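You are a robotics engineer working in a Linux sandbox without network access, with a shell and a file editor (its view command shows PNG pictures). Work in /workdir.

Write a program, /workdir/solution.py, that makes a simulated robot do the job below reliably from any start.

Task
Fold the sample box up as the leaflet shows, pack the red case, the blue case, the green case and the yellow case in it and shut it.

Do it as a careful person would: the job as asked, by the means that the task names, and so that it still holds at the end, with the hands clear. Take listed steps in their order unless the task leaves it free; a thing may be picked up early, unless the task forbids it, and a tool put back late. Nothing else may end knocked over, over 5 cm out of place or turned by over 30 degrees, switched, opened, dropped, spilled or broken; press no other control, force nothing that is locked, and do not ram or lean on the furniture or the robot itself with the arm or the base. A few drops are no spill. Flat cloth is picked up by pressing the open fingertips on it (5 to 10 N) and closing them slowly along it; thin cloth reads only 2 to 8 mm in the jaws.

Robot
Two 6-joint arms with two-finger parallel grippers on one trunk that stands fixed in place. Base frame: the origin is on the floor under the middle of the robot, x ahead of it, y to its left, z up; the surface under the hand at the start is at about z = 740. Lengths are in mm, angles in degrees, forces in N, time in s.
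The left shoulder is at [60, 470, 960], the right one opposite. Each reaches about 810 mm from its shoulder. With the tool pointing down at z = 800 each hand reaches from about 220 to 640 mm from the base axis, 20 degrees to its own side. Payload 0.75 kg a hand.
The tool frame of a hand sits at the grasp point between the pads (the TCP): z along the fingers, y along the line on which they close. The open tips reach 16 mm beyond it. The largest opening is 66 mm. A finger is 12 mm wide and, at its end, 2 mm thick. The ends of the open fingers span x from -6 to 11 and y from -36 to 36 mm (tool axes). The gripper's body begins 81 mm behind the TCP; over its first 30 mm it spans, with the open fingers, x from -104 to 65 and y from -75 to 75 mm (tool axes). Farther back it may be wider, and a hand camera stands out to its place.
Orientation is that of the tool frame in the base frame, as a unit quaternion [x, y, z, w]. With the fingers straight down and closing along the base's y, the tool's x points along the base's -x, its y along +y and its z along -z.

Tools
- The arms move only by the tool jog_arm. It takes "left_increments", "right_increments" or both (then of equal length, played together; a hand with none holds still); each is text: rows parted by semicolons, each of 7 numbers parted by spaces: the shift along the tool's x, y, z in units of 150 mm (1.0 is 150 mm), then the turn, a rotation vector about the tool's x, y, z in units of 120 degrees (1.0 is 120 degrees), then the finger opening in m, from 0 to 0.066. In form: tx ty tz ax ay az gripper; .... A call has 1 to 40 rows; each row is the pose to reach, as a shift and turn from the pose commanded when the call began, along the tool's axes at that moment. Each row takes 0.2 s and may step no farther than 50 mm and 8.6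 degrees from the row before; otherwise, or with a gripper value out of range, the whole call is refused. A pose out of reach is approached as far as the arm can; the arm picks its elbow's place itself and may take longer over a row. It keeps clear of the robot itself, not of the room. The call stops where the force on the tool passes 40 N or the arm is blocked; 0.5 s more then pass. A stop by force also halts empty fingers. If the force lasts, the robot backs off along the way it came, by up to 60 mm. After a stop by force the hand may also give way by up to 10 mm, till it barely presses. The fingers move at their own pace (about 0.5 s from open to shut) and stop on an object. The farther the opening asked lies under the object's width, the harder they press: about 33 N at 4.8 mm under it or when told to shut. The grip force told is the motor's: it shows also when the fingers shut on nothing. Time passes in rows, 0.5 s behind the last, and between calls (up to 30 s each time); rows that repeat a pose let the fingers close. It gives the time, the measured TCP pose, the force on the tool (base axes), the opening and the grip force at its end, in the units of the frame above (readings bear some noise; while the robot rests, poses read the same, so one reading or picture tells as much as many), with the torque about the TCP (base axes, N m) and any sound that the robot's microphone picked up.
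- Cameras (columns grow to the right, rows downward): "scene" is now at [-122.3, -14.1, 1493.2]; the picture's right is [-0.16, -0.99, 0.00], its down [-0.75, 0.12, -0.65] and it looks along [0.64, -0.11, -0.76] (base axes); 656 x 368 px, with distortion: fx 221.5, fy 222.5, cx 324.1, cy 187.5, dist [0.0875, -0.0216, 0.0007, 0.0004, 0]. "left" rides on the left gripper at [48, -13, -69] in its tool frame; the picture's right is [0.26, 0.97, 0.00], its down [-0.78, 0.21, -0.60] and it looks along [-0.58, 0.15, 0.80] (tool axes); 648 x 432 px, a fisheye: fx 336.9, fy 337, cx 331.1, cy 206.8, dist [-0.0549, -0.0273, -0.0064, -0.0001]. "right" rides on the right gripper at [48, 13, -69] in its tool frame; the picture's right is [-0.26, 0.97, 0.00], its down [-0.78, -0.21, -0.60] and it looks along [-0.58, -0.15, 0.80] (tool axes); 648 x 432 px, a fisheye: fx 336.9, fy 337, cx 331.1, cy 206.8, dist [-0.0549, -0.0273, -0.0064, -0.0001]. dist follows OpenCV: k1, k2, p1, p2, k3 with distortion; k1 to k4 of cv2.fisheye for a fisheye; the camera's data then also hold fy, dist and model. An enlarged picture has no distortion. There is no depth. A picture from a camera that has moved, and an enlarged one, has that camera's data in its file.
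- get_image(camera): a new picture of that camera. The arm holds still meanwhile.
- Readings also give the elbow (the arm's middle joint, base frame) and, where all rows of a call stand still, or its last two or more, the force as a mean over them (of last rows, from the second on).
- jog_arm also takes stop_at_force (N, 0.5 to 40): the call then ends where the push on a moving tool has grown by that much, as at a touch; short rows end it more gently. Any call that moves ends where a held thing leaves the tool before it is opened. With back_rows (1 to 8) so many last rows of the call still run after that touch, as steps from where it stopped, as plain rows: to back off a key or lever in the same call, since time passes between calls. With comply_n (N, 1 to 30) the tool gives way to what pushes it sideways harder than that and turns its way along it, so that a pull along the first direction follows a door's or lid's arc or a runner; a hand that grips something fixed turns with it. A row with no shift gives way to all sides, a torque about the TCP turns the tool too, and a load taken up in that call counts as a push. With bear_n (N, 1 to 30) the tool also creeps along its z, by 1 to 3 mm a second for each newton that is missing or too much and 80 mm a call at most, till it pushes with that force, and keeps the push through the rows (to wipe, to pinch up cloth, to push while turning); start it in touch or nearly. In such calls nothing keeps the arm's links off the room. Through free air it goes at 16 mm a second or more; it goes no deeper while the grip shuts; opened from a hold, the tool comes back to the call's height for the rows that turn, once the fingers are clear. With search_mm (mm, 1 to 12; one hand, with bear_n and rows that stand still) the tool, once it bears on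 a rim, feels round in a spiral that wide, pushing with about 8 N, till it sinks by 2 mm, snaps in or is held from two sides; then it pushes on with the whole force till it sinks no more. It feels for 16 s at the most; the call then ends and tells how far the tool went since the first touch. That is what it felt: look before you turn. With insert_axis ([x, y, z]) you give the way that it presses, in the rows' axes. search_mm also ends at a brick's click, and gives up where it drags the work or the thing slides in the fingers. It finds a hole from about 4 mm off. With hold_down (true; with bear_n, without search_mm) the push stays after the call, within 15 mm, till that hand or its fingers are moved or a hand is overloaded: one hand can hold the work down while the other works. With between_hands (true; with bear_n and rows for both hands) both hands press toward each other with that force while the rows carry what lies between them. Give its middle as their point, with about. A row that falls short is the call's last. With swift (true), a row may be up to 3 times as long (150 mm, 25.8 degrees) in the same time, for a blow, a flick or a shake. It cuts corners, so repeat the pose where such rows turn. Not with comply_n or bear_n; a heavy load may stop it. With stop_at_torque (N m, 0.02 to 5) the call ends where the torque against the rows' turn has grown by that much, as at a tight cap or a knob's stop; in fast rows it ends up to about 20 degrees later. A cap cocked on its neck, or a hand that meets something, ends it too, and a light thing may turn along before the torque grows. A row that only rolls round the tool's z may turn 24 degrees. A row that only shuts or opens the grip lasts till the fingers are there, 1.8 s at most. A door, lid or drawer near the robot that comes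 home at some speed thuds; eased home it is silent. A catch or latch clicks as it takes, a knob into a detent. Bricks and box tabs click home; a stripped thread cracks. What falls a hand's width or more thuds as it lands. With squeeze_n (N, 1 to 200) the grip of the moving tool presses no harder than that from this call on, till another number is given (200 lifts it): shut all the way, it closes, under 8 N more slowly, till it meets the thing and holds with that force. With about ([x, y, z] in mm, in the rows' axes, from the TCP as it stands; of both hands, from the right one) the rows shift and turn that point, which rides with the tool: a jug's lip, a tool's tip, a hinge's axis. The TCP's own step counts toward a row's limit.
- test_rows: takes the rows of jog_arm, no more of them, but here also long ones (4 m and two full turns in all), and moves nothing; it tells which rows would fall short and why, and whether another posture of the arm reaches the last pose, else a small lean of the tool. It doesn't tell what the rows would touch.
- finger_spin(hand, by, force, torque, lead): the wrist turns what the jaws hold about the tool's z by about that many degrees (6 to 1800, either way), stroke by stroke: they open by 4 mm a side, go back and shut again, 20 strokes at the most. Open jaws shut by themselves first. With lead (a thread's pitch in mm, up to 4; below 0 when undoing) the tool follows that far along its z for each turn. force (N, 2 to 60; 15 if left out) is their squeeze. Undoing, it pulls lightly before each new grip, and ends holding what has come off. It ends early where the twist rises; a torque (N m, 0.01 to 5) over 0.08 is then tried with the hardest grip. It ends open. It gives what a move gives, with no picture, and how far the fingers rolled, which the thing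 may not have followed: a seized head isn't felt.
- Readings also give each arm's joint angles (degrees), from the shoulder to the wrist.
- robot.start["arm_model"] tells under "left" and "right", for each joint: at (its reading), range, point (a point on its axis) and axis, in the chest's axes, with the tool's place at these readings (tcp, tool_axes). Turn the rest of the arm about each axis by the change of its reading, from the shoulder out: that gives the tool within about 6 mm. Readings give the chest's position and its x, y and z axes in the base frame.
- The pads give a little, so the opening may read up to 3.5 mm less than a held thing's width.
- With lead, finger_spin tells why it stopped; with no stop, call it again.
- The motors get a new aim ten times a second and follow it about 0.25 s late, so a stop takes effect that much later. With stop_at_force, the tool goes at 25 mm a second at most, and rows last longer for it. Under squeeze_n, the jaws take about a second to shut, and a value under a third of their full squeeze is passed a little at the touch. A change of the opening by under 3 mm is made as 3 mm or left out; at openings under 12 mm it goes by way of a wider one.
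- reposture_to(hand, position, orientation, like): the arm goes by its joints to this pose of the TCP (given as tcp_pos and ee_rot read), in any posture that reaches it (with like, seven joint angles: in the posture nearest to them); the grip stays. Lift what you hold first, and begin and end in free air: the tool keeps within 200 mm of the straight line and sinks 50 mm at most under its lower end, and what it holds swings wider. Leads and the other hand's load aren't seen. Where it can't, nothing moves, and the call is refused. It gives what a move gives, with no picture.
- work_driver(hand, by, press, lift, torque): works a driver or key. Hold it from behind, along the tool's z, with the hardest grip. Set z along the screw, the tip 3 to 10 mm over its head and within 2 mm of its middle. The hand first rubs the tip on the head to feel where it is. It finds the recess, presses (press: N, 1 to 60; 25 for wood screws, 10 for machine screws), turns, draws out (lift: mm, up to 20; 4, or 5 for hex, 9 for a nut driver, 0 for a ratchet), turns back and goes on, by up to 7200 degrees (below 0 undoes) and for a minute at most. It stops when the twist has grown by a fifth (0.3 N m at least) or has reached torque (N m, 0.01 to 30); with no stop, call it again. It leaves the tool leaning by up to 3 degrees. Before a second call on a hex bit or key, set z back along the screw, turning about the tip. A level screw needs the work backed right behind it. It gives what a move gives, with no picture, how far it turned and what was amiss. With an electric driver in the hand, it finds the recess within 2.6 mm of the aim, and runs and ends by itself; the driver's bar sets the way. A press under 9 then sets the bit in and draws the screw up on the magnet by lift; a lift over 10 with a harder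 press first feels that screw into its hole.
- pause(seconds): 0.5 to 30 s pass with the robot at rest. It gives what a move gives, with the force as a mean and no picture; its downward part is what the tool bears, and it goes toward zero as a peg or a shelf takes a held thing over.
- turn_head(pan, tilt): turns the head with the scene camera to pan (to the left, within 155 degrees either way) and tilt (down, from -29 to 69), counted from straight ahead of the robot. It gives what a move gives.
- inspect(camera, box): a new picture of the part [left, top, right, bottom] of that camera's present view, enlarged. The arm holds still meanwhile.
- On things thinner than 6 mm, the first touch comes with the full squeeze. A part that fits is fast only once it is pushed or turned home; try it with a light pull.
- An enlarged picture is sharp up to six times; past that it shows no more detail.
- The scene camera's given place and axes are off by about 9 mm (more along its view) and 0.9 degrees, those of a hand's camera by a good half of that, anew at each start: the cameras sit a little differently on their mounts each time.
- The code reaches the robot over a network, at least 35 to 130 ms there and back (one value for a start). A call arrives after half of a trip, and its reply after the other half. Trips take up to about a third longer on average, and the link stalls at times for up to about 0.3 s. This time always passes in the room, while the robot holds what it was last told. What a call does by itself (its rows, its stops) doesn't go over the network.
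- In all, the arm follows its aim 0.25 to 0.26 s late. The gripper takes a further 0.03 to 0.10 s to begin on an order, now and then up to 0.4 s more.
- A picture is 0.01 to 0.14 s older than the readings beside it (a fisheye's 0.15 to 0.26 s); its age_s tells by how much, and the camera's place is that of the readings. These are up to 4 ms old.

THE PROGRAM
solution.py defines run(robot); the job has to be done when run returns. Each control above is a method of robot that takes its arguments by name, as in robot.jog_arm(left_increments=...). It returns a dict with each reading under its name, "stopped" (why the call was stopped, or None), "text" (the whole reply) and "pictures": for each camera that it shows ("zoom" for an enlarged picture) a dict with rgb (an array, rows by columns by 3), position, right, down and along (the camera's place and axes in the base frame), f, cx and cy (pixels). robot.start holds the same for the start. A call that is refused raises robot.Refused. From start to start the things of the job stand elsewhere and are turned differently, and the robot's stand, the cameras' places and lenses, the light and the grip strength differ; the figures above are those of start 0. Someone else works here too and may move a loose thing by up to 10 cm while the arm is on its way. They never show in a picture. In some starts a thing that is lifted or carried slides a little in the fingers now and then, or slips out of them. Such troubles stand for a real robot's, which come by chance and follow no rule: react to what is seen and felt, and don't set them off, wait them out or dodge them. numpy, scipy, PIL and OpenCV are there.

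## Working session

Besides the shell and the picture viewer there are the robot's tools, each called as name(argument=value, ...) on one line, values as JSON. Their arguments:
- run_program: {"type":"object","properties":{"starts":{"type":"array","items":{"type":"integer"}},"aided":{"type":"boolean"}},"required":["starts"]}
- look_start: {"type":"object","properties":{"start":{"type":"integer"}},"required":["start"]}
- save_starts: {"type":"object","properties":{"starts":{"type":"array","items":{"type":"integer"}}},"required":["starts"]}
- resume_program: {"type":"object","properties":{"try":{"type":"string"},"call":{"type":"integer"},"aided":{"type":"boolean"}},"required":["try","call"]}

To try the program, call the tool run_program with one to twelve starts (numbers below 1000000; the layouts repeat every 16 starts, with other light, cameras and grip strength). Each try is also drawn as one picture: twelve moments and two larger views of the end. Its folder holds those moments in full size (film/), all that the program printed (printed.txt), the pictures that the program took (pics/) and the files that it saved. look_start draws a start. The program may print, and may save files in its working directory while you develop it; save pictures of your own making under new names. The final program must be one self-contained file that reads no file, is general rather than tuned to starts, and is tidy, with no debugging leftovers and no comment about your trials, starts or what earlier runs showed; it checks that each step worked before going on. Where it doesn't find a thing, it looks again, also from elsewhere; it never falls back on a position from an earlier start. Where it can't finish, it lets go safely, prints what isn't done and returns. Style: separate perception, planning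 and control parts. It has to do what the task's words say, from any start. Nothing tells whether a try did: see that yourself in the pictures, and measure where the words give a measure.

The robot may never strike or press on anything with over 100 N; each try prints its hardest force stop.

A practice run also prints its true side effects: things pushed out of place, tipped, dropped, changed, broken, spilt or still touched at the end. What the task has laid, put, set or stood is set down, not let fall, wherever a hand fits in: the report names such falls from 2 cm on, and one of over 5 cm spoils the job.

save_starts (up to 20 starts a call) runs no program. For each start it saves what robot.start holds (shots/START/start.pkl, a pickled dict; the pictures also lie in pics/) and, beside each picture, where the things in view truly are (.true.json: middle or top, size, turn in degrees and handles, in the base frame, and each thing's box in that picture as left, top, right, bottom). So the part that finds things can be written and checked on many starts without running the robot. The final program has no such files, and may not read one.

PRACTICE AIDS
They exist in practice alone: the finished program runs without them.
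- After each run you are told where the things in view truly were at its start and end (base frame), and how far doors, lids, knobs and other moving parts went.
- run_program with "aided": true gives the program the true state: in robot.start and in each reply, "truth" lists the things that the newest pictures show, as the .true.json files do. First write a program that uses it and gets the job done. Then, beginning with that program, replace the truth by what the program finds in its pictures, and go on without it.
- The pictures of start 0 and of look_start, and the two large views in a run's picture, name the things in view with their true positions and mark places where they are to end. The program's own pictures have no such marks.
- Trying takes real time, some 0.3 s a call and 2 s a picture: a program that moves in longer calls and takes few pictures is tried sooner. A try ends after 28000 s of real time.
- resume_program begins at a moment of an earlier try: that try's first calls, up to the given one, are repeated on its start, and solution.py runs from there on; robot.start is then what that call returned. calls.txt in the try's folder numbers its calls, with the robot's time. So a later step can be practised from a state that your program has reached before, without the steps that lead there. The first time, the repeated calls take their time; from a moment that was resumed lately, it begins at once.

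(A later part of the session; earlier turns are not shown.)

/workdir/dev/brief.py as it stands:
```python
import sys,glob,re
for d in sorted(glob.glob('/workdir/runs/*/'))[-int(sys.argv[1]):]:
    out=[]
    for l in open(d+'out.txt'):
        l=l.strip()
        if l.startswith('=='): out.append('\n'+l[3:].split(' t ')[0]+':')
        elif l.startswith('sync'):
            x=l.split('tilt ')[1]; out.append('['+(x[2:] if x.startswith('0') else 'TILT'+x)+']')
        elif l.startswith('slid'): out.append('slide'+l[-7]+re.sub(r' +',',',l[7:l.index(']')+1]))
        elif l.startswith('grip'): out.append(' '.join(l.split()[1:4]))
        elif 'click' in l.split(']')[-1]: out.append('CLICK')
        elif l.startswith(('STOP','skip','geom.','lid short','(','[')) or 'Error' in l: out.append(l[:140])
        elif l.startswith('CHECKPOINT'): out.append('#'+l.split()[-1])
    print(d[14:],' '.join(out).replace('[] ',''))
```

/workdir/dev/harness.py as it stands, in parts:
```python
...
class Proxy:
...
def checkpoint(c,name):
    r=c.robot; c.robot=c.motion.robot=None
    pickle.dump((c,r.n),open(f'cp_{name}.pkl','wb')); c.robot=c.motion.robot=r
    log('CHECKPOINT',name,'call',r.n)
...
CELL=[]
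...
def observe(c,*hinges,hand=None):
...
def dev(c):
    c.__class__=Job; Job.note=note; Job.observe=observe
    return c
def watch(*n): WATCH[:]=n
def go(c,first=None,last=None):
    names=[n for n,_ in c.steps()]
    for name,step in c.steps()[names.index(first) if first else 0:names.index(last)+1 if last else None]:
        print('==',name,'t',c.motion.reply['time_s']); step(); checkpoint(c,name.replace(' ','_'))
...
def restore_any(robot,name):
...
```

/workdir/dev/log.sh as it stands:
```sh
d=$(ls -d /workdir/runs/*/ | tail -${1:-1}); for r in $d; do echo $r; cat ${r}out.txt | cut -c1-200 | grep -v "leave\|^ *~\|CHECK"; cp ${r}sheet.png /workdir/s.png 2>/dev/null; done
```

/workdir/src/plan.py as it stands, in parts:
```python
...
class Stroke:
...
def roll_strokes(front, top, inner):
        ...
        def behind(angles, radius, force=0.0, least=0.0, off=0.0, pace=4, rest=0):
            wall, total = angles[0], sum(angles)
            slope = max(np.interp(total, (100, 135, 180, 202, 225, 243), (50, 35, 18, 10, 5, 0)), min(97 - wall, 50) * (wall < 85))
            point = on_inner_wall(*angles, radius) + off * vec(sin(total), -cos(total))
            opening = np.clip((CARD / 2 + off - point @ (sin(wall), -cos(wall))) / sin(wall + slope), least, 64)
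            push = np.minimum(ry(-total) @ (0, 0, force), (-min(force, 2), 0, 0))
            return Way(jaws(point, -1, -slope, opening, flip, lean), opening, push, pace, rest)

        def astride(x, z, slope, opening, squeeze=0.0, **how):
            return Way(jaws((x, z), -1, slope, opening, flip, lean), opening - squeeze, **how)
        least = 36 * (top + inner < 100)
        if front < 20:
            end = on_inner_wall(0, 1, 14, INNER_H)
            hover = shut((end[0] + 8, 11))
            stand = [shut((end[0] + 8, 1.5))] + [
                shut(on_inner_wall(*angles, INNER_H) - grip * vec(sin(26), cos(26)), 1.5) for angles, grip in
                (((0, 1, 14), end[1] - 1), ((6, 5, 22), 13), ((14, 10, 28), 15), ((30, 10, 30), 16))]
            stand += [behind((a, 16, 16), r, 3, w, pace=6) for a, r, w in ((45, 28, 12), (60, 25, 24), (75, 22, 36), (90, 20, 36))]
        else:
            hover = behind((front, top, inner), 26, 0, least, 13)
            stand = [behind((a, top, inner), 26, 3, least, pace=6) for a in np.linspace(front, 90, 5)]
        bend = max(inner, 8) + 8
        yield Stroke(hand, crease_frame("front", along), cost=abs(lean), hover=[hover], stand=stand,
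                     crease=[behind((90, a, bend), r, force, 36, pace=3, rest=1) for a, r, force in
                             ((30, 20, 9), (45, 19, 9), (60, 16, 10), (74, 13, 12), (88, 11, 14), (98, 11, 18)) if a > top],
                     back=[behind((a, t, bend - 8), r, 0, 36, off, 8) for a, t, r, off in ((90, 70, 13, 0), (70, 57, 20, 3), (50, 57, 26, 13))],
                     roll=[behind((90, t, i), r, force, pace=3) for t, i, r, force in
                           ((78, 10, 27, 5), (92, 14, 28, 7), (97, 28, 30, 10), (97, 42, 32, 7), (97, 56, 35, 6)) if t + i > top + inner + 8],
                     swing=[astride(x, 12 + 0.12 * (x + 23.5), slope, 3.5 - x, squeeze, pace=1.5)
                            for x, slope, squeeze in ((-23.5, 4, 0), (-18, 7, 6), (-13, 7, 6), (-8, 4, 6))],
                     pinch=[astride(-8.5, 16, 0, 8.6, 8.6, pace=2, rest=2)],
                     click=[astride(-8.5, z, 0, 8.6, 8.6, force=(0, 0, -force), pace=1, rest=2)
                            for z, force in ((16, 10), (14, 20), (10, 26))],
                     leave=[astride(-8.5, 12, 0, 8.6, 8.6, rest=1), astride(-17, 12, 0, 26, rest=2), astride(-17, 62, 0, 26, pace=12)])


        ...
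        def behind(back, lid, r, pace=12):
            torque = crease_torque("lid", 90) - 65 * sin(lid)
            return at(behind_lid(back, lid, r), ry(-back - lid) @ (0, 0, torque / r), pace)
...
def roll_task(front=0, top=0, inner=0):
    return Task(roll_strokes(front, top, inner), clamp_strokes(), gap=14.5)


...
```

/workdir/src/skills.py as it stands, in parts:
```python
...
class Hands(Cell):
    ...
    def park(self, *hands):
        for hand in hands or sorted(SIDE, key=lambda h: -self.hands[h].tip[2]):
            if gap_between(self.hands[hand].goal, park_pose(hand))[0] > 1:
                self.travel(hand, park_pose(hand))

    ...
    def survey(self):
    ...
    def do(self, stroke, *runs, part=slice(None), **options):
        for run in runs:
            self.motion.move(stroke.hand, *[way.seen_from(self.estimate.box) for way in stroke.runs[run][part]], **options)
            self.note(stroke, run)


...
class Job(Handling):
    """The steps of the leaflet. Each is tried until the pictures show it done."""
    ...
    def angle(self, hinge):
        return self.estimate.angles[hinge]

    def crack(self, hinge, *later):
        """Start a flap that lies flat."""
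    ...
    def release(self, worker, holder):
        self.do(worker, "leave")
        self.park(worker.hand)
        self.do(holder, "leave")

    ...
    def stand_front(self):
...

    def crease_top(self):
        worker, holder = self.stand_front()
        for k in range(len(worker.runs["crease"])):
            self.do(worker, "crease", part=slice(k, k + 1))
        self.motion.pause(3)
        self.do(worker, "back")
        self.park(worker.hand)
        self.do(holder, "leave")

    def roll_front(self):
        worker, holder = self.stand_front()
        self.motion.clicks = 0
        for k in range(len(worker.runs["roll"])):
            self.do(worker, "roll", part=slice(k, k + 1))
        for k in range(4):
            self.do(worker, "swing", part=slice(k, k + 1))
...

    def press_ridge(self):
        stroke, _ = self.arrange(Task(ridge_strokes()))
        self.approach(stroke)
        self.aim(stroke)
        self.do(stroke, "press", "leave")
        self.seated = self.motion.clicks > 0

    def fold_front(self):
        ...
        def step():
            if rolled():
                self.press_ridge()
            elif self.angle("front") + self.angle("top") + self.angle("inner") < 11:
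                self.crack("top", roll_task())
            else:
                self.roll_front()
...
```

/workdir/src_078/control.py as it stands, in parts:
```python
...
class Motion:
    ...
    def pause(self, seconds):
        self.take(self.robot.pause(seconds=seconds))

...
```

```bash
cd /workdir; python3 - <<'E'
s=open('src/plan.py').read()
s=s.replace('''            slope = max(np.interp(total, (100, 135, 180, 202, 225, 243), (50, 35, 18, 10, 5, 0)), min(97 - wall, 50) * (wall < 85))
''','''            slope = np.interp(total, (160, 180, 202, 225, 243), (50, 37, 20, 6, 0))
''')
s=s.replace("opening = np.clip((CARD / 2 + off - point","opening = np.clip((CARD / 2 + 2 + off - point")
s=s.replace("least = 36 * (top + inner < 100)","least = 48 * (top + inner < 100)")
s=s.replace('''crease=[behind((90, a, bend), r, force, 36, pace=3, rest=1) for a, r, force in
                             ((30, 20, 9), (45, 19, 9), (60, 16, 10), (74, 13, 12), (88, 11, 14), (98, 11, 18)) if a > top],''','''crease=[behind((90, a, bend), r, force, w, pace=3, rest=1) for a, r, force, w in
                             ((30, 20, 8, 36), (45, 19, 8, 36), (60, 16, 9, 34), (74, 13, 11, 0), (88, 11, 13, 0), (100, 11, 16, 0))
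                             if a > top],''')
s=s.replace('''roll=[behind((90, t, i), r, force, pace=3) for t, i, r, force in
                           ((78, 10, 27, 5), (92, 14, 28, 7), (97, 28, 30, 10), (97, 42, 32, 7), (97, 56, 35, 6)) if t + i > top + inner + 8],''','''roll=[behind((90, t, i), r, force, w, pace=3) for t, i, r, force, w in
                           ((78, 10, 27, 5, 48), (92, 14, 28, 7, 42), (97, 28, 30, 10, 0), (97, 42, 32, 7, 0), (97, 56, 35, 6, 0))
                           if t + i > top + inner + 8],''')
open('src/plan.py','w').write(s)
E
cat > solution.py <<'E'
import sys; sys.path.insert(0,'/workdir/dev')
from harness import *
@guarded
def run(robot):
    c=dev(restore_any(robot,'cracked'))
    watch('front','top','inner')
    c.crease_top(); c.park(); c.observe('front','top','inner'); checkpoint(c,'creased')
    c.roll_front(); c.park(); c.observe('front','top','inner')
E
```

```text
(no output)
```

resume_program(try="080_start2", call=322, aided=true)

```text
start 2: the program ran to its end; ended at 777 s after 130 calls; force stops 0; side effects: none; picture: runs/084_start2/film.png
truly, at the start (base frame, mm): sample box middle [483.0, -17.0, 741.0], turned 19.0 degrees; red case middle [450.0, -264.0, 749.0], turned 104.0 degrees; sample box inside top [483.0, -15.0, 743.0], turned 19.0 degrees; blue case middle [598.0, -248.0, 749.0], turned -10.0 degrees; green case middle [405.0, 351.0, 749.0], turned 118.0 degrees; yellow case middle [551.0, 347.0, 749.0], turned -27.0 degrees; sample box left side middle [375.0, -54.0, 741.0], turned to 0.0 degrees (shut 90.0, open 0.0); sample box left front ear middle [409.0, -150.0, 741.0], turned to -0.0 degrees (shut 90.0, open 0.0); sample box left lid wing middle [321.0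, 134.0, 741.0], turned to 0.0 degrees (shut 90.0, open 0.0); sample box left back ear middle [343.0, 39.0, 741.0], turned to 0.0 degrees (shut 90.0, open 0.0); sample box front wall middle [516.0, -111.0, 741.0], turned to -0.0 degrees (shut 90.0, open 0.0); sample box wall top middle [524.0, -135.0, 741.0], turned to -0.0 degrees (shut 90.0, open 0.0); sample box lid middle [420.0, 166.0, 741.0], turned to 0.0 degrees (shut 90.0, open 0.0); sample box inner wall middle [533.0, -159.0, 741.0], turned to 0.0 degrees (shut 90.0, open 0.0); sample box lid flap middle [390.0, 250.0, 741.0], turned to 0.0 degrees (shut 90.0, open 0.0); sample box back wall middle [451.0, 77.0, 741.0], turned to -0.0 degrees (shut 90.0, open 0.0)
truly, at the end (base frame, mm): sample box middle [376.0, -25.0, 741.0], turned 8.0 degrees; red case middle [373.0, -465.0, 749.0], turned 90.0 degrees; sample box inside top [376.0, -23.0, 743.0], turned 8.0 degrees; blue case middle [598.0, -248.0, 749.0], turned -10.0 degrees; green case middle [405.0, 351.0, 749.0], turned 118.0 degrees; yellow case middle [551.0, 347.0, 749.0], turned -27.0 degrees; sample box lid flap middle [335.0, 255.0, 742.0], turned to 0.4 degrees (shut 90.0, open 0.0); sample box lid middle [348.0, 166.0, 742.0], turned to -0.1 degrees (shut 90.0, open 0.0); sample box left lid wing middle [245.0, 154.0, 742.0], turned to 0.4 degrees (shut 90.0, open 0.0); sample box right lid wing middle [451.0, 184.0, 742.0], turned to 0.7 degrees (shut 90.0, open 0.0); sample box left front ear middle [324.0, -107.0, 765.0], turned to 89.6 degrees (shut 90.0, open 0.0); sample box wall top middle [386.0, -98.0, 787.0], turned to 75.5 degrees (shut 90.0, open 0.0); sample box front wall middle [387.0, -101.0, 764.0], turned to 89.6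 degrees (shut 90.0, open 0.0); sample box inner wall middle [386.0, -94.0, 766.0], turned to 103.3 degrees (shut 90.0, open 0.0); sample box back wall middle [362.0, 73.0, 742.0], turned to 0.1 degrees (shut 90.0, open 0.0); sample box right front ear middle [448.0, -89.0, 763.0], turned to 89.6 degrees (shut 90.0, open 0.0)
truly, parts that move: sample box left side turns from 90 (shut) to 0 (open) degrees: 0 at the start, 0 to 90.1 on the way, 88.4 at the end; sample box left front ear turns from 90 (shut) to 0 (open) degrees: -0 at the start, -0 to 105.5 on the way, 89.6 at the end; sample box left lid wing turns from 90 (shut) to 0 (open) degrees: 0 at the start, 0 to 0.4 on the way, 0.4 at the end; sample box left back ear turns from 90 (shut) to 0 (open) degrees: 0 at the start, 0 to 93 on the way, 92.8 at the end; sample box front wall turns from 90 (shut) to 0 (open) degrees: -0 at the start, -0 to 90.7 on the way, 89.6 at the end; sample box wall top turns from 90 (shut) to 0 (open) degrees: -0 at the start, -0 to 97.8 on the way, 75.5 at the end; sample box lid turns from 90 (shut) to 0 (open) degrees: 0 at the start, -0.2 to 0 on the way, -0.1 at the end; sample box inner wall turns from 90 (shut) to 0 (open) degrees: 0 at the start, 0 to 112.2 on the way, 103.3 at the end
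```

```bash
cd /workdir; dev/log.sh 1 | grep -v "^   l "
```

```text
/workdir/runs/084_start2/
restored [(np.float64(1.1099999999997954), '080_start2/cp_cracked.pkl'), (np.float64(32.419999999999916), '079_start0/cp_cracked.pkl')]
   grip red right 40.0 [0.6 0.7 2.7]
   put 40.0 [-2.4 -1.9 -1.6] [ 0.6 -0.2  1. ]
sync [381. -19.   8.] tilt 0 
   r stand tip [ 0.6 -0.8 53.3] off [ 0.3 -0.8 -2.2] F [ 3.7 -2.3  2.2] w 36.0 0.0  [90.6, 23.4, 6.6, [378.0, -25.0]]
   r crease tip [-4.1 -1.1 50.1] off [ 1.1 -1.1 -1.9] F [ 6.5 -2.4  2.4] w 35.8 0.1  [90.7, 32.8, 9.9, [378.0, -25.0]]
   r crease tip [-8.6 -0.5 45.3] off [ 0.  -0.5 -0.6] F [ 5.1 -2.7  6. ] w 36.2 1.0  [90.7, 45.4, 12.5, [378.0, -25.0]]
   r crease tip [-8.8 -1.2 36.5] off [ 0.  -1.2 -4.5] F [-0.6  1.5  6.5] w 37.0 3.1  [86.7, 73.6, 12.5, [378.0, -25.0]]
   ( stopped in row 7 (right hand): the held thing left the tool; the commanded pose is now the measured one )
   r crease tip [-5.8 -1.  35.4] off [ 2.3 -1.  -4.3] F [ 2.8 -1.1  9.6] w 28.5 4.3  [80.2, 94.6, 10.4, [378.0, -24.0]]
   r crease tip [-6.4 -1.2 36.5] off [ 0.8 -1.2 -2.4] F [-1.5  2.3  9.4] w 25.8 11.4  [81.1, 90.1, 21.0, [378.0, -24.0]]
   r crease tip [-6.9 -1.4 35.1] off [-0.  -1.4 -2. ] F [-0.2  1.9  9. ] w 23.2 8.3  [83.0, 80.4, 44.5, [378.0, -24.0]]
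   r back tip [42.9  0.2 54.9] off [ 0.9  0.2 -0.4] F [ 0.2  2.  -1.7] w 39.0 0.1  [49.7, 52.5, 22.9, [378.0, -24.0]]
sync [379. -21.   8.] tilt 0 front:50 top:52 inner:23 side+:82 be+:85 side-:90
   r stand tip [-12.4  -0.   35.5] off [ 0.9 -0.  -4.1] F [ 4.1 -1.6  3.5] w 48.5 1.5  [83.4, 62.4, 26.2, [375.0, -26.0]]
   r roll tip [-16.5   0.3  33.2] off [-1.8  0.3 -0.7] F [ 1.7 -1.4  1.3] w 48.2 0.2  [88.9, 64.6, 27.5, [375.0, -26.0]]
   r roll tip [-16.9  -1.   27.5] off [-2.  -1.  -2.3] F [ 1.9 -1.2  3.8] w 41.5 0.6  [88.9, 74.6, 38.0, [375.0, -26.0]]
   r roll tip [-15.3  -1.5  22.5] off [-1.  -1.5 -2. ] F [ 0.2 -1.2  2.8] w 35.8 0.8  [88.2, 87.4, 41.6, [375.0, -26.0]]
   r roll tip [-14.5  -1.6  18.1] off [-1.9 -1.6 -1.6] F [ 2.3 -1.9  3.4] w 32.2 0.7  [87.9, 94.8, 43.7, [375.0, -26.0]]
   r roll tip [-12.3  -0.9  15.5] off [-2.1 -0.9  1.8] F [ 4.8 -5.4  7.3] w 27.5 3.0  [88.4, 97.8, 50.3, [375.0, -26.0]]
   ( stopped in row 4 (right hand): the held thing left the tool; the commanded pose is now the measured one )
   ( stopped in row 1 (right hand): the held thing left the tool; the commanded pose is now the measured one )
   r swing tip [-12.3  -0.1  14.1] off [-2.3 -0.1  1.2] F [ 2.9 -3.   2.8] w 27.2 2.6  [88.7, 97.4, 53.6, [375.0, -25.0]]
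   r swing tip [-10.3  -0.2  14.4] off [-2.9 -0.2  0.5] F [ 4.7 -4.2  3.4] w 21.5 31.3  [90.5, 90.7, 67.5, [375.0, -25.0]]
   r swing tip [-7.6  0.8 15.1] off [-2.8  0.8  0.9] F [-0.6  1.  -1.1] w 17.5 24.7  [90.5, 76.9, 88.8, [376.0, -25.0]]
   r swing tip [-4.   1.1 16.1] off [-1.7  1.1  1.8] F [-2.9  2.6 -1.3] w 8.8 18.3  [90.4, 68.9, 111.1, [376.0, -25.0]]
   r pinch tip [-4.2  1.  16.2] off [-0.   1.   0.2] F [-2.6  2.3 -1.5] w 8.2 22.8  [90.1, 67.8, 112.2, [376.0, -25.0]]
   r click tip [-4.1  1.1 16.2] off [0.1 1.1 0.2] F [ 1.1 -1.7  9.8] w 8.2 22.5  [90.1, 67.9, 112.1, [376.0, -25.0]]
   r click tip [-4.   1.2 16.1] off [0.2 1.2 2.1] F [-0.6  0.8 20.1] w 8.2 22.6  [90.1, 68.7, 111.3, [376.0, -25.0]]
   r click tip [-4.   1.3 15.8] off [0.2 1.3 5.8] F [ 1.1 -0.8 26.1] w 8.5 22.6  [89.9, 72.2, 108.0, [376.0, -25.0]]
sync [378. -21.   9.] tilt 0 front:90 top:76 inner:103 side+:92 fe+:90 fe-:90
```

```bash
cd /workdir; grep CHECK runs/084*/out.txt; cat > solution.py <<'E'
import sys; sys.path.insert(0,'/workdir/dev')
from harness import *
@guarded
def run(robot):
    c=dev(restore_any(robot,'creased'))
    w,h=c.stand_front(); c.do(w,'roll')
    watch('front','top','inner')
    c.do(w,'swing','pinch'); checkpoint(c,'pinch')
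    c.do(w,'click',part=slice(0,2))
    c.do(w,'click',part=slice(1,2),squeeze_n=6)
    c.do(w,'click',part=slice(2,3))
    c.release(w,h); c.park(); c.observe('front','top','inner')
    c.press_ridge(); c.park(); c.observe('front','top','inner')
E
```

```text
CHECKPOINT creased call 389
CHECKPOINT end call 452
```

resume_program(try="084_start2", call=389, aided=true)

```text
start 2: the program ran to its end; ended at 784 s after 56 calls; force stops 0; side effects: none; picture: runs/085_start2/film.png
truly, at the start (base frame, mm): sample box middle [483.0, -17.0, 741.0], turned 19.0 degrees; red case middle [450.0, -264.0, 749.0], turned 104.0 degrees; sample box inside top [483.0, -15.0, 743.0], turned 19.0 degrees; blue case middle [598.0, -248.0, 749.0], turned -10.0 degrees; green case middle [405.0, 351.0, 749.0], turned 118.0 degrees; yellow case middle [551.0, 347.0, 749.0], turned -27.0 degrees; sample box left side middle [375.0, -54.0, 741.0], turned to 0.0 degrees (shut 90.0, open 0.0); sample box left front ear middle [409.0, -150.0, 741.0], turned to -0.0 degrees (shut 90.0, open 0.0); sample box left lid wing middle [321.0, 134.0, 741.0], turned to 0.0 degrees (shut 90.0, open 0.0); sample box left back ear middle [343.0, 39.0, 741.0], turned to 0.0 degrees (shut 90.0, open 0.0); sample box front wall middle [516.0, -111.0, 741.0], turned to -0.0 degrees (shut 90.0, open 0.0); sample box wall top middle [524.0, -135.0, 741.0], turned to -0.0 degrees (shut 90.0, open 0.0); sample box lid middle [420.0, 166.0, 741.0], turned to 0.0 degrees (shut 90.0, open 0.0); sample box inner wall middle [533.0, -159.0, 741.0], turned to 0.0 degrees (shut 90.0, open 0.0); sample box lid flap middle [390.0, 250.0, 741.0], turned to 0.0 degrees (shut 90.0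, open 0.0); sample box back wall middle [451.0, 77.0, 741.0], turned to -0.0 degrees (shut 90.0, open 0.0)
truly, at the end (base frame, mm): sample box middle [375.0, -23.0, 742.0], turned 8.0 degrees; red case middle [373.0, -465.0, 749.0], turned 90.0 degrees; sample box inside top [374.0, -22.0, 743.0], turned 8.0 degrees; blue case middle [598.0, -248.0, 749.0], turned -10.0 degrees; green case middle [405.0, 351.0, 749.0], turned 118.0 degrees; yellow case middle [551.0, 347.0, 749.0], turned -27.0 degrees; sample box lid flap middle [335.0, 256.0, 742.0], turned to 0.4 degrees (shut 90.0, open 0.0); sample box lid middle [347.0, 168.0, 742.0], turned to -0.0 degrees (shut 90.0, open 0.0); sample box left lid wing middle [244.0, 156.0, 742.0], turned to 0.4 degrees (shut 90.0, open 0.0); sample box right lid wing middle [450.0, 185.0, 742.0], turned to 0.7 degrees (shut 90.0, open 0.0); sample box left front ear middle [322.0, -105.0, 764.0], turned to 89.6 degrees (shut 90.0, open 0.0); sample box wall top middle [385.0, -96.0, 787.0], turned to 88.8 degrees (shut 90.0, open 0.0); sample box front wall middle [386.0, -100.0, 764.0], turned to 89.3 degrees (shut 90.0, open 0.0); sample box inner wall middle [385.0, -92.0, 765.0], turned to 90.3 degrees (shut 90.0, open 0.0); sample box back wall middle [361.0, 75.0, 742.0], turned to -0.0 degrees (shut 90.0, open 0.0); sample box right front ear middle [448.0, -87.0, 764.0], turned to 89.6 degrees (shut 90.0, open 0.0)
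truly, parts that move: sample box left side turns from 90 (shut) to 0 (open) degrees: 0 at the start, 0 to 90.1 on the way, 89.2 at the end; sample box left front ear turns from 90 (shut) to 0 (open) degrees: -0 at the start, -0 to 101.8 on the way, 89.6 at the end; sample box left lid wing turns from 90 (shut) to 0 (open) degrees: 0 at the start, 0 to 0.4 on the way, 0.4 at the end; sample box left back ear turns from 90 (shut) to 0 (open) degrees: 0 at the start, 0 to 93 on the way, 92.8 at the end; sample box front wall turns from 90 (shut) to 0 (open) degrees: -0 at the start, -0 to 90.7 on the way, 89.3 at the end; sample box wall top turns from 90 (shut) to 0 (open) degrees: -0 at the start, -0 to 96.4 on the way, 88.8 at the end; sample box lid turns from 90 (shut) to 0 (open) degrees: 0 at the start, -0.3 to 0 on the way, -0 at the end; sample box inner wall turns from 90 (shut) to 0 (open) degrees: 0 at the start, 0 to 110.8 on the way, 90.3 at the end
```

```bash
cd /workdir; dev/log.sh 1 | grep -v "^   l "; grep CHECK runs/085*/out.txt
```

```text
/workdir/runs/085_start2/
restored [(np.float64(1.099999999999909), '084_start2/cp_creased.pkl'), (np.float64(14.910000000000034), '083_start2/cp_creased.pkl')]
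   r stand tip [-12.7  -1.7  34.5] off [ 0.6 -1.7 -5. ] F [ 2.7 -2.8  3.5] w 48.2 0.3  
   r roll tip [-11.7  -1.3  13.3] off [-1.5 -1.3 -0.4] F [ 3.5 -4.   6.1] w 27.5 2.3  
   r swing tip [-3.3 -1.  14.6] off [-1.  -1.   0.3] F [-2.1  1.7 -0.8] w 8.8 16.7  [90.4, 70.9, 109.2, [376.0, -25.0]]
   r pinch tip [-3.4 -0.9 15.1] off [ 0.8 -0.9 -0.9] F [-3.1  2.7 -2.7] w 8.2 22.9  [90.0, 69.2, 110.8, [376.0, -25.0]]
   r click tip [-3.2 -0.7 14.7] off [ 1.  -0.7  0.7] F [ 1.6 -1.  21.1] w 8.5 22.5  [90.0, 70.7, 109.5, [376.0, -25.0]]
   r click tip [-3.2 -0.7 14.6] off [ 1.  -0.7  0.6] F [ 1.3  0.1 20.8] w 8.5 22.3  [90.0, 71.7, 108.5, [376.0, -25.0]]
   r click tip [-3.1 -0.5 14. ] off [ 1.1 -0.5  4. ] F [ 2.6 -3.2 26.9] w 8.5 22.2  [90.0, 75.5, 104.9, [376.0, -25.0]]
sync [377. -20.   9.] tilt 0 front:90 top:76 inner:102 side+:92 fe+:90 fe-:90
   r press tip [ -2.7 -73.8  47.1] off [-2.7 -1.7 -0.8] F [-0.8 -0.9 28.5] w 20.0 0.0 click, click [90.6, 88.8, 90.3, [375.0, -24.0]]
sync [377. -20.   9.] tilt 0 front:89 top:89 inner:90
CHECKPOINT pinch call 410
CHECKPOINT end call 445
```

```bash
cd /workdir; python3 - <<'E'
s=open('src/skills.py').read()
a=s.index('    def crease_top'); b=s.index('    def press_ridge')
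s=s[:a]+'''    def crease_top(self):
        worker, holder = self.stand_front()
        self.do(worker, "crease")
        self.motion.pause(3)
        self.do(worker, "back")
        self.park(worker.hand)
        self.do(holder, "leave")

    def roll_front(self):
        worker, holder = self.stand_front()
        self.motion.clicks = 0
        self.do(worker, "roll", "swing", "pinch", "click")
        self.release(worker, holder)

'''+s[b:]
s=s.replace('''            elif self.angle("front") + self.angle("top") + self.angle("inner") < 11:
                self.crack("top", roll_task())
            else:''','''            elif self.angle("front") + self.angle("top") + self.angle("inner") < 8:
                self.crack("top", roll_task())
            elif self.angle("top") + self.angle("inner") < 48:
                self.crease_top()
            else:''')
open('src/skills.py','w').write(s)
s=open('src/plan.py').read()
s=s.replace("for z, force in ((16, 10), (14, 20), (10, 26))],","for z, force in ((16, 10), (14, 20), (11, 26), (10, 28))],")
open('src/plan.py','w').write(s)
E
cat > solution.py <<'E'
import sys; sys.path.insert(0,'/workdir/dev')
from harness import *
@guarded
def run(robot):
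    c=dev(Job(Proxy(robot))); CELL.append(c); c.survey(); checkpoint(c,'survey'); go(c)
E
```

```text
(no output)
```

run_program(starts=[0,3,5,6], aided=true)

```text
start 0: the program ran to its end; ended at 1629 s after 941 calls; force stops 0; side effects: none; picture: runs/086_start0/film.png
truly, at the start (base frame, mm): sample box middle [300.0, 25.0, 741.0], turned 32.0 degrees; red case middle [375.0, -298.0, 749.0], turned -1.0 degrees; sample box inside top [299.0, 26.0, 743.0], turned 32.0 degrees; blue case middle [406.0, -189.0, 749.0], turned 119.0 degrees; green case middle [337.0, 344.0, 749.0], turned 80.0 degrees; yellow case middle [562.0, 287.0, 749.0], turned -151.0 degrees; sample box right back ear middle [344.0, 169.0, 741.0], turned to 0.0 degrees (shut 90.0, open 0.0); sample box right lid wing middle [283.0, 246.0, 741.0], turned to 0.0 degrees (shut 90.0, open 0.0); sample box right side middle [397.0, 86.0, 741.0], turned to 0.0 degrees (shut 90.0, open 0.0); sample box wall top middle [367.0, -81.0, 741.0], turned to -0.0 degrees (shut 90.0, open 0.0); sample box inner wall middle [381.0, -103.0, 741.0], turned to 0.0 degrees (shut 90.0, open 0.0); sample box back wall middle [247.0, 109.0, 741.0], turned to -0.0 degrees (shut 90.0, open 0.0); sample box front wall middle [353.0, -59.0, 741.0], turned to -0.0 degrees (shut 90.0, open 0.0); sample box lid middle [197.0, 188.0, 741.0], turned to -0.0 degrees (shut 90.0, open 0.0); sample box left front ear middle [258.0, -122.0, 741.0], turned to -0.0 degrees (shut 90.0, open 0.0); sample box lid flap middle [149.0, 264.0, 741.0], turned to 0.0 degrees (shut 90.0, open 0.0)
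truly, at the end (base frame, mm): sample box wall top middle [414.0, -104.0, 787.0], turned to 88.9 degrees (shut 90.0, open 0.0); sample box front wall middle [415.0, -107.0, 764.0], turned to 89.3 degrees (shut 90.0, open 0.0); sample box inner wall middle [413.0, -100.0, 765.0], turned to 90.2 degrees (shut 90.0, open 0.0); sample box lid flap middle [412.0, -96.0, 762.0], turned to 84.4 degrees (shut 90.0, open 0.0); sample box left side middle [311.0, -48.0, 764.0], turned to 89.7 degrees (shut 90.0, open 0.0); notebook middle [666.0, 540.0, 774.0], turned -95.0 degrees; sample box left lid wing middle [315.0, -42.0, 766.0], turned to 92.6 degrees (shut 90.0, open 0.0)
truly, parts that move: sample box right back ear turns from 90 (shut) to 0 (open) degrees: 0 at the start, -6.3 to 152.4 on the way, 89.4 at the end; sample box right lid wing turns from 90 (shut) to 0 (open) degrees: 0 at the start, 0 to 169.5 on the way, 99.3 at the end; sample box right side turns from 90 (shut) to 0 (open) degrees: 0 at the start, 0 to 138.8 on the way, 90.6 at the end; sample box wall top turns from 90 (shut) to 0 (open) degrees: -0 at the start, -0 to 97.9 on the way, 88.9 at the end; sample box inner wall turns from 90 (shut) to 0 (open) degrees: 0 at the start, -0.4 to 111.4 on the way, 90.2 at the end; sample box back wall turns from 90 (shut) to 0 (open) degrees: -0 at the start, -0.7 to 90.6 on the way, 87.4 at the end; sample box front wall turns from 90 (shut) to 0 (open) degrees: -0 at the start, -0.2 to 90.6 on the way, 89.3 at the end; sample box lid turns from 90 (shut) to 0 (open) degrees: -0 at the start, -0.9 to 95.2 on the way, 95.2 at the end

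start 3: the program ran to its end; ended at 1559 s after 851 calls; force stops 0; side effects: none; picture: runs/086_start3/film.png
truly, at the start (base frame, mm): sample box middle [318.0, -70.0, 741.0], turned 12.0 degrees; red case middle [396.0, -299.0, 749.0], turned 48.0 degrees; sample box inside top [317.0, -68.0, 743.0], turned 12.0 degrees; blue case middle [315.0, -323.0, 749.0], turned -133.0 degrees; green case middle [308.0, 295.0, 749.0], turned 113.0 degrees; yellow case middle [446.0, 325.0, 749.0], turned 104.0 degrees; sample box right lid wing middle [377.0, 144.0, 741.0], turned to 0.0 degrees (shut 90.0, open 0.0); sample box right back ear middle [408.0, 51.0, 741.0], turned to 0.0 degrees (shut 90.0, open 0.0); sample box inner wall middle [350.0, -217.0, 741.0], turned to 0.0 degrees (shut 90.0, open 0.0); sample box wall top middle [345.0, -192.0, 741.0], turned to -0.0 degrees (shut 90.0, open 0.0); sample box lid middle [276.0, 119.0, 741.0], turned to 0.0 degrees (shut 90.0, open 0.0); sample box front wall middle [339.0, -167.0, 741.0], turned to -0.0 degrees (shut 90.0, open 0.0); sample box lid flap middle [257.0, 207.0, 741.0], turned to 0.0 degrees (shut 90.0, open 0.0); sample box right front ear middle [451.0, -144.0, 741.0], turned to -0.0 degrees (shut 90.0, open 0.0); sample box back wall middle [296.0, 27.0, 741.0], turned to -0.0 degrees (shut 90.0, open 0.0); sample box left front ear middle [228.0, -194.0, 741.0], turned to -0.0 degrees (shut 90.0, open 0.0)
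truly, at the end (base frame, mm): sample box inside top [364.0, -59.0, 743.0], turned 2.0 degrees; sample box wall top middle [366.0, -134.0, 787.0], turned to 88.6 degrees (shut 90.0, open 0.0); sample box front wall middle [367.0, -137.0, 764.0], turned to 89.3 degrees (shut 90.0, open 0.0); sample box inner wall middle [366.0, -130.0, 765.0], turned to 90.5 degrees (shut 90.0, open 0.0); sample box lid flap middle [366.0, -126.0, 762.0], turned to 84.4 degrees (shut 90.0, open 0.0); sample box left side middle [273.0, -64.0, 764.0], turned to 89.7 degrees (shut 90.0, open 0.0); sample box left lid wing middle [278.0, -58.0, 766.0], turned to 94.3 degrees (shut 90.0, open 0.0); sample box lid middle [364.0, -54.0, 783.0], turned to 95.2 degrees (shut 90.0, open 0.0); notebook middle [666.0, 540.0, 774.0], turned -95.0 degrees
truly, parts that move: sample box right lid wing turns from 90 (shut) to 0 (open) degrees: 0 at the start, 0 to 172 on the way, 101.2 at the end; sample box right back ear turns from 90 (shut) to 0 (open) degrees: 0 at the start, -8.1 to 154.1 on the way, 89.3 at the end; sample box inner wall turns from 90 (shut) to 0 (open) degrees: 0 at the start, 0 to 109 on the way, 90.5 at the end; sample box wall top turns from 90 (shut) to 0 (open) degrees: -0 at the start, -0 to 98 on the way, 88.6 at the end; sample box lid turns from 90 (shut) to 0 (open) degrees: 0 at the start, -1 to 95.2 on the way, 95.2 at the end; sample box front wall turns from 90 (shut) to 0 (open) degrees: -0 at the start, -0.4 to 90.6 on the way, 89.3 at the end; sample box lid flap turns from 90 (shut) to 0 (open) degrees: 0 at the start, 0 to 116.4 on the way, 84.4 at the end; sample box right front ear turns from 90 (shut) to 0 (open) degrees: -0 at the start, -8.1 to 138.6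 on the way, 89.6 at the end

start 5: the program ran to its end; ended at 904 s after 529 calls; force stops 0; side effects: none; picture: runs/086_start5/film.png
truly, at the start (base frame, mm): sample box middle [351.0, -157.0, 741.0], turned 32.0 degrees; red case middle [304.0, -405.0, 749.0], turned 62.0 degrees; sample box inside top [350.0, -155.0, 743.0], turned 32.0 degrees; blue case middle [624.0, -335.0, 749.0], turned 89.0 degrees; green case middle [291.0, 227.0, 749.0], turned -54.0 degrees; yellow case middle [491.0, 348.0, 749.0], turned -16.0 degrees; sample box inner wall middle [431.0, -284.0, 741.0], turned to 0.0 degrees (shut 90.0, open 0.0); sample box wall top middle [417.0, -263.0, 741.0], turned to -0.0 degrees (shut 90.0, open 0.0); sample box front wall middle [404.0, -241.0, 741.0], turned to -0.0 degrees (shut 90.0, open 0.0); sample box left front ear middle [308.0, -303.0, 741.0], turned to -0.0 degrees (shut 90.0, open 0.0); sample box right front ear middle [502.0, -183.0, 741.0], turned to -0.0 degrees (shut 90.0, open 0.0); sample box right lid wing middle [336.0, 65.0, 741.0], turned to 0.0 degrees (shut 90.0, open 0.0); sample box lid middle [249.0, 7.0, 741.0], turned to -0.0 degrees (shut 90.0, open 0.0); sample box lid flap middle [202.0, 83.0, 741.0], turned to 0.0 degrees (shut 90.0, open 0.0); sample box right back ear middle [396.0, -13.0, 741.0], turned to 0.0 degrees (shut 90.0, open 0.0); sample box back wall middle [299.0, -72.0, 741.0], turned to -0.0 degrees (shut 90.0, open 0.0)
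truly, at the end (base frame, mm): sample box middle [347.0, -65.0, 741.0], turned 11.0 degrees; red case middle [304.0, -405.0, 749.0], turned 62.0 degrees; sample box inside top [346.0, -63.0, 743.0], turned 11.0 degrees; blue case middle [624.0, -335.0, 749.0], turned 89.0 degrees; green case middle [381.0, 395.0, 749.0], turned 0.0 degrees; yellow case middle [491.0, 348.0, 749.0], turned -16.0 degrees; sample box lid flap middle [292.0, 213.0, 742.0], turned to 0.3 degrees (shut 90.0, open 0.0); sample box left front ear middle [299.0, -149.0, 765.0], turned to 89.5 degrees (shut 90.0, open 0.0); sample box wall top middle [361.0, -137.0, 788.0], turned to 70.6 degrees (shut 90.0, open 0.0); sample box front wall middle [362.0, -140.0, 764.0], turned to 89.4 degrees (shut 90.0, open 0.0); sample box inner wall middle [360.0, -132.0, 767.0], turned to 104.8 degrees (shut 90.0, open 0.0); sample box right lid wing middle [411.0, 148.0, 742.0], turned to 0.4 degrees (shut 90.0, open 0.0); sample box lid middle [309.0, 125.0, 742.0], turned to -0.1 degrees (shut 90.0, open 0.0); sample box right front ear middle [422.0, -125.0, 764.0], turned to 89.6 degrees (shut 90.0, open 0.0); sample box left lid wing middle [207.0, 107.0, 742.0], turned to 0.3 degrees (shut 90.0, open 0.0); sample box left side middle [256.0, -83.0, 764.0], turned to 88.2 degrees (shut 90.0, open 0.0)
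truly, parts that move: sample box inner wall turns from 90 (shut) to 0 (open) degrees: 0 at the start, -0.2 to 112 on the way, 104.8 at the end; sample box wall top turns from 90 (shut) to 0 (open) degrees: -0 at the start, -0 to 98 on the way, 70.6 at the end; sample box front wall turns from 90 (shut) to 0 (open) degrees: -0 at the start, -0.2 to 90.5 on the way, 89.4 at the end; sample box left front ear turns from 90 (shut) to 0 (open) degrees: -0 at the start, -4.7 to 138.9 on the way, 89.5 at the end; sample box right front ear turns from 90 (shut) to 0 (open) degrees: -0 at the start, -10.7 to 138.9 on the way, 89.6 at the end; sample box right lid wing turns from 90 (shut) to 0 (open) degrees: 0 at the start, 0 to 0.5 on the way, 0.4 at the end; sample box lid turns from 90 (shut) to 0 (open) degrees: -0 at the start, -0.3 to 0.4 on the way, -0.1 at the end; sample box lid flap turns from 90 (shut) to 0 (open) degrees: 0 at the start, 0 to 0.4 on the way, 0.3 at the end

start 6: the program ran to its end; ended at 1425 s after 790 calls; force stops 6, the hardest at 40 N; side effects: none; picture: runs/086_start6/film.png
truly, at the start (base frame, mm): sample box middle [411.0, -73.0, 741.0], turned 29.0 degrees; red case middle [456.0, -388.0, 749.0], turned 10.0 degrees; sample box inside top [410.0, -72.0, 743.0], turned 29.0 degrees; blue case middle [614.0, -344.0, 749.0], turned -150.0 degrees; green case middle [548.0, 344.0, 749.0], turned -155.0 degrees; yellow case middle [569.0, 172.0, 749.0], turned -6.0 degrees; sample box left front ear middle [362.0, -218.0, 741.0], turned to -0.0 degrees (shut 90.0, open 0.0); sample box left side middle [312.0, -129.0, 741.0], turned to 0.0 degrees (shut 90.0, open 0.0); sample box front wall middle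 [460.0, -160.0, 741.0], turned to -0.0 degrees (shut 90.0, open 0.0); sample box wall top middle [472.0, -182.0, 741.0], turned to -0.0 degrees (shut 90.0, open 0.0); sample box inner wall middle [485.0, -205.0, 741.0], turned to 0.0 degrees (shut 90.0, open 0.0); sample box left back ear middle [263.0, -43.0, 741.0], turned to 0.0 degrees (shut 90.0, open 0.0); sample box lid middle [316.0, 95.0, 741.0], turned to -0.0 degrees (shut 90.0, open 0.0); sample box left lid wing middle [224.0, 46.0, 741.0], turned to 0.0 degrees (shut 90.0, open 0.0); sample box back wall middle [362.0, 13.0, 741.0], turned to -0.0 degrees (shut 90.0, open 0.0); sample box right front ear middle [560.0, -106.0, 741.0], turned to -0.0 degrees (shut 90.0, open 0.0)
truly, at the end (base frame, mm): sample box middle [411.0, -72.0, 741.0], turned 9.0 degrees; red case middle [454.0, -84.0, 752.0], turned 11.0 degrees; sample box inside top [410.0, -71.0, 743.0], turned 9.0 degrees; blue case middle [372.0, -96.0, 752.0], turned -80.0 degrees; green case middle [442.0, -33.0, 752.0], turned -171.0 degrees; yellow case middle [367.0, -48.0, 752.0], turned -80.0 degrees; sample box lid flap middle [367.0, 194.0, 776.0], turned to 66.0 degrees (shut 90.0, open 0.0); sample box left front ear middle [360.0, -155.0, 764.0], turned to 89.6 degrees (shut 90.0, open 0.0); sample box wall top middle [423.0, -145.0, 787.0], turned to 88.5 degrees (shut 90.0, open 0.0); sample box front wall middle [423.0, -148.0, 764.0], turned to 89.3 degrees (shut 90.0, open 0.0); sample box inner wall middle [422.0, -141.0, 765.0], turned to 90.6 degrees (shut 90.0, open 0.0); sample box left lid wing middle [294.0, 105.0, 770.0], turned to 94.3 degrees (shut 90.0, open 0.0); sample box lid middle [379.0, 118.0, 752.0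], turned to -1.1 degrees (shut 90.0, open 0.0); sample box right lid wing middle [461.0, 133.0, 769.0], turned to 101.9 degrees (shut 90.0, open 0.0); sample box left side middle [320.0, -87.0, 764.0], turned to 89.1 degrees (shut 90.0, open 0.0)
truly, parts that move: sample box left front ear turns from 90 (shut) to 0 (open) degrees: -0 at the start, -3.7 to 138.4 on the way, 89.6 at the end; sample box left side turns from 90 (shut) to 0 (open) degrees: 0 at the start, 0 to 137.2 on the way, 89.1 at the end; sample box front wall turns from 90 (shut) to 0 (open) degrees: -0 at the start, -0.3 to 90.6 on the way, 89.3 at the end; sample box wall top turns from 90 (shut) to 0 (open) degrees: -0 at the start, -0 to 98 on the way, 88.5 at the end; sample box inner wall turns from 90 (shut) to 0 (open) degrees: 0 at the start, -0.6 to 111.1 on the way, 90.6 at the end; sample box left back ear turns from 90 (shut) to 0 (open) degrees: 0 at the start, -3.9 to 157.2 on the way, 91.7 at the end; sample box lid turns from 90 (shut) to 0 (open) degrees: -0 at the start, -1.2 to 3.6 on the way, -1.1 at the end; sample box left lid wing turns from 90 (shut) to 0 (open) degrees: 0 at the start, 0 to 160.3 on the way, 94.3 at the end
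```

```bash
cd /workdir; python3 dev/brief.py 4
```

```text
086_start0/ #29 
side+: [side+:20] [side+:81] #100 
side-: blue right 40.0 ["left hand out of reach, approached as far as the arm can: row 20 (row 20: the arm would meet the robot's body; short by 11.0 mm and 0.0 de STOP a pose was out of reach slide2,[395.3,-21.7,7.8] [side-:20] [side-:81] #197 
back ear+: [be+:90] #225 
back ear-: [side-:78 be-:90] #249 
front ear+: slide2,[334.1,-25.3,7.8] slide2,[329.2,-21.2,7.3] [side+:78 fe+:81] #322 
front ear-: [fe-:83] #346 
front: [top:6 inner:6] red right 40.0 [front:48 top:50 inner:17 side+:82 be+:87 side-:90] ( stopped in row 30 (right hand): the held thing left the tool; the commanded pose is now the measured one ) CLICK [front:89 top:80 inner:99 side+:92 fe+:90 fe-:90] [front:89 top:89 inner:90] #446 
red: red right 40.0 #467 
blue: blue right 40.0 #487 
green: green left 40.0 #509 
yellow: yellow left 40.0 #529 
wing-: slide2,[402.5,-14.5,6.9] [wing-:23] slide2,[403.2,-32.6,6.9] [wing-:89] [wing-:93] [wing-:93] [wing-:93] [wing-:93] [wing-:93] #750 
wing+: [wing+:5] [wing+:30] [wing+:100] #810 
flap: [flap:25] [flap:66] #847 
lid: [back:6 flap:64] [back:40 flap:62] [back:91 lid:66] lid short 4.6 [back:90 lid:68] lid short 2.6 [back:90 lid:70] lid short 0.5 [back:87 lid:95 flap:84] #941 #941
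086_start3/ #29 
side+: [side+:5] [side+:23] [side+:81] #88 
side-: slide2,[392.7,-63.,-2.5] [side-:18] [side-:61] [side-:81] #180 
back ear+: slide2,[318.6,-68.2,8.2] [side+:76 be+:90] #230 
back ear-: slide2,[345.2,-63.5,-2.6] [side-:77 be-:91] #278 
front ear+: [fe+:81] #306 
front ear-: [fe-:82] #329 
front: [top:5 inner:4] red right 39.8 blue right 39.8 [front:47 top:52 inner:8 side+:82 be+:80 side-:81] CLICK [front:89 top:81 inner:98 side+:92 fe+:90 side-:89 fe-:90] [front:89 top:89 inner:90] #442 
red: red right 39.8 #462 
blue: blue right 39.8 #482 
green: green left 39.8 #499 
yellow: yellow left 39.8 #518 
wing-: slide2,[380.2,-47.1,-3.1] [wing-:4] [wing-:23] [wing-:90] [wing-:93] [wing-:95] #652 
wing+: slide2,[369.5,-53.3,5.2] [wing+:28] [wing+:102] #715 
flap: [flap:25] [flap:67] #758 
lid: [back:5 flap:66 side+:89] [back:40 flap:65 be+:89] [back:91 lid:67] lid short 3.5 [back:91 lid:69] lid short 1.6 [back:90 lid:70] lid short 0.3 [back:87 lid:95 flap:84] #851 #851
086_start5/ #29 
side+: [side+:12] [side+:28] [side+:83] #100 
side-: slide2,[,394.6,-153.9,8.1] [side-:18] [side-:54] [side-:81] #197 
back ear+: green left 39.9 slide2,[333.5,-51.5,8.5] [side+:77 be+:91] #268 
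back ear-: [side-:77 be-:89] #293 
front ear+: [fe+:81] #314 
front ear-: [fe-:81] #335 
front: [top:8] [top:9 side+:83] [front:47 top:52 inner:6 be+:88 side-:81] ( stopped in row 30 (right hand): the held thing left the tool; the commanded pose is now the measured one ) [front:90 top:70 inner:107 side+:92 fe+:90 side-:88 fe-:90] [front:90 top:70 inner:106] [front:90 top:70 inner:106] [front:90 top:71 inner:106] [front:90 top:71 inner:105] [front:89 top:71 inner:105] [front:89 top:71 inner:105] geom.Failed: the front wall is not locked #529
086_start6/ #29 
side+: slide2,[,393.1,-111.4,4.8] slide2,[,393.5,-112.1,5.9] [side+:19] [side+:82] #119 
side-: [side-:18] [side-:80] #160 
back ear+: slide2,[354.1,-33.4,8.6] [side+:77 be+:91] #208 
back ear-: [side-:76 be-:92] #228 
front ear+: [fe+:80] #250 
front ear-: [fe-:81] #271 
front: [top:11] [front:46 top:53 inner:5 side+:82 side-:81] ( stopped in row 30 (right hand): the held thing left the tool; the commanded pose is now the measured one ) [front:90 top:76 inner:102 side+:92 fe+:90 side-:88 fe-:90] CLICK [front:89 top:89 inner:90] #356 
red: red right 39.9 #374 
blue: blue right 39.9 #390 
green: green left 39.9 #408 
yellow: yellow left 39.9 #424 
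wing-: slide2,[416.3,-46.5,9.2] [wing-:25] [wing-:95] #501 
wing+: [wing+:4] [wing+:29] [wing+:102] #586 
flap: [flap:26] [flap:67] #626 
lid: [back:6 flap:66] STOP stopped in row 11 (left hand): the force on the tool passed its limit at 40 N (the readings are from after the stop); the commanded pos [back:6 flap:66] STOP stopped in row 10 (left hand): the force on the tool passed its limit at 40 N (the readings are from after the stop); the commanded pos [back:6 flap:66] STOP stopped in row 10 (left hand): the force on the tool passed its limit at 40 N (the readings are from after the stop); the commanded pos [back:6 flap:66] STOP stopped in row 10 (left hand): the force on the tool passed its limit at 40 N (the readings are from after the stop); the commanded pos [back:6 flap:66] STOP stopped in row 10 (left hand): the force on the tool passed its limit at 40 N (the readings are from after the stop); the commanded pos [back:6 flap:66] STOP stopped in row 10 (left hand): the force on the tool passed its limit at 40 N (the readings are from after the stop); the commanded pos [back:6 flap:66 side+:89] geom.Failed: the lid is not shut #790
```

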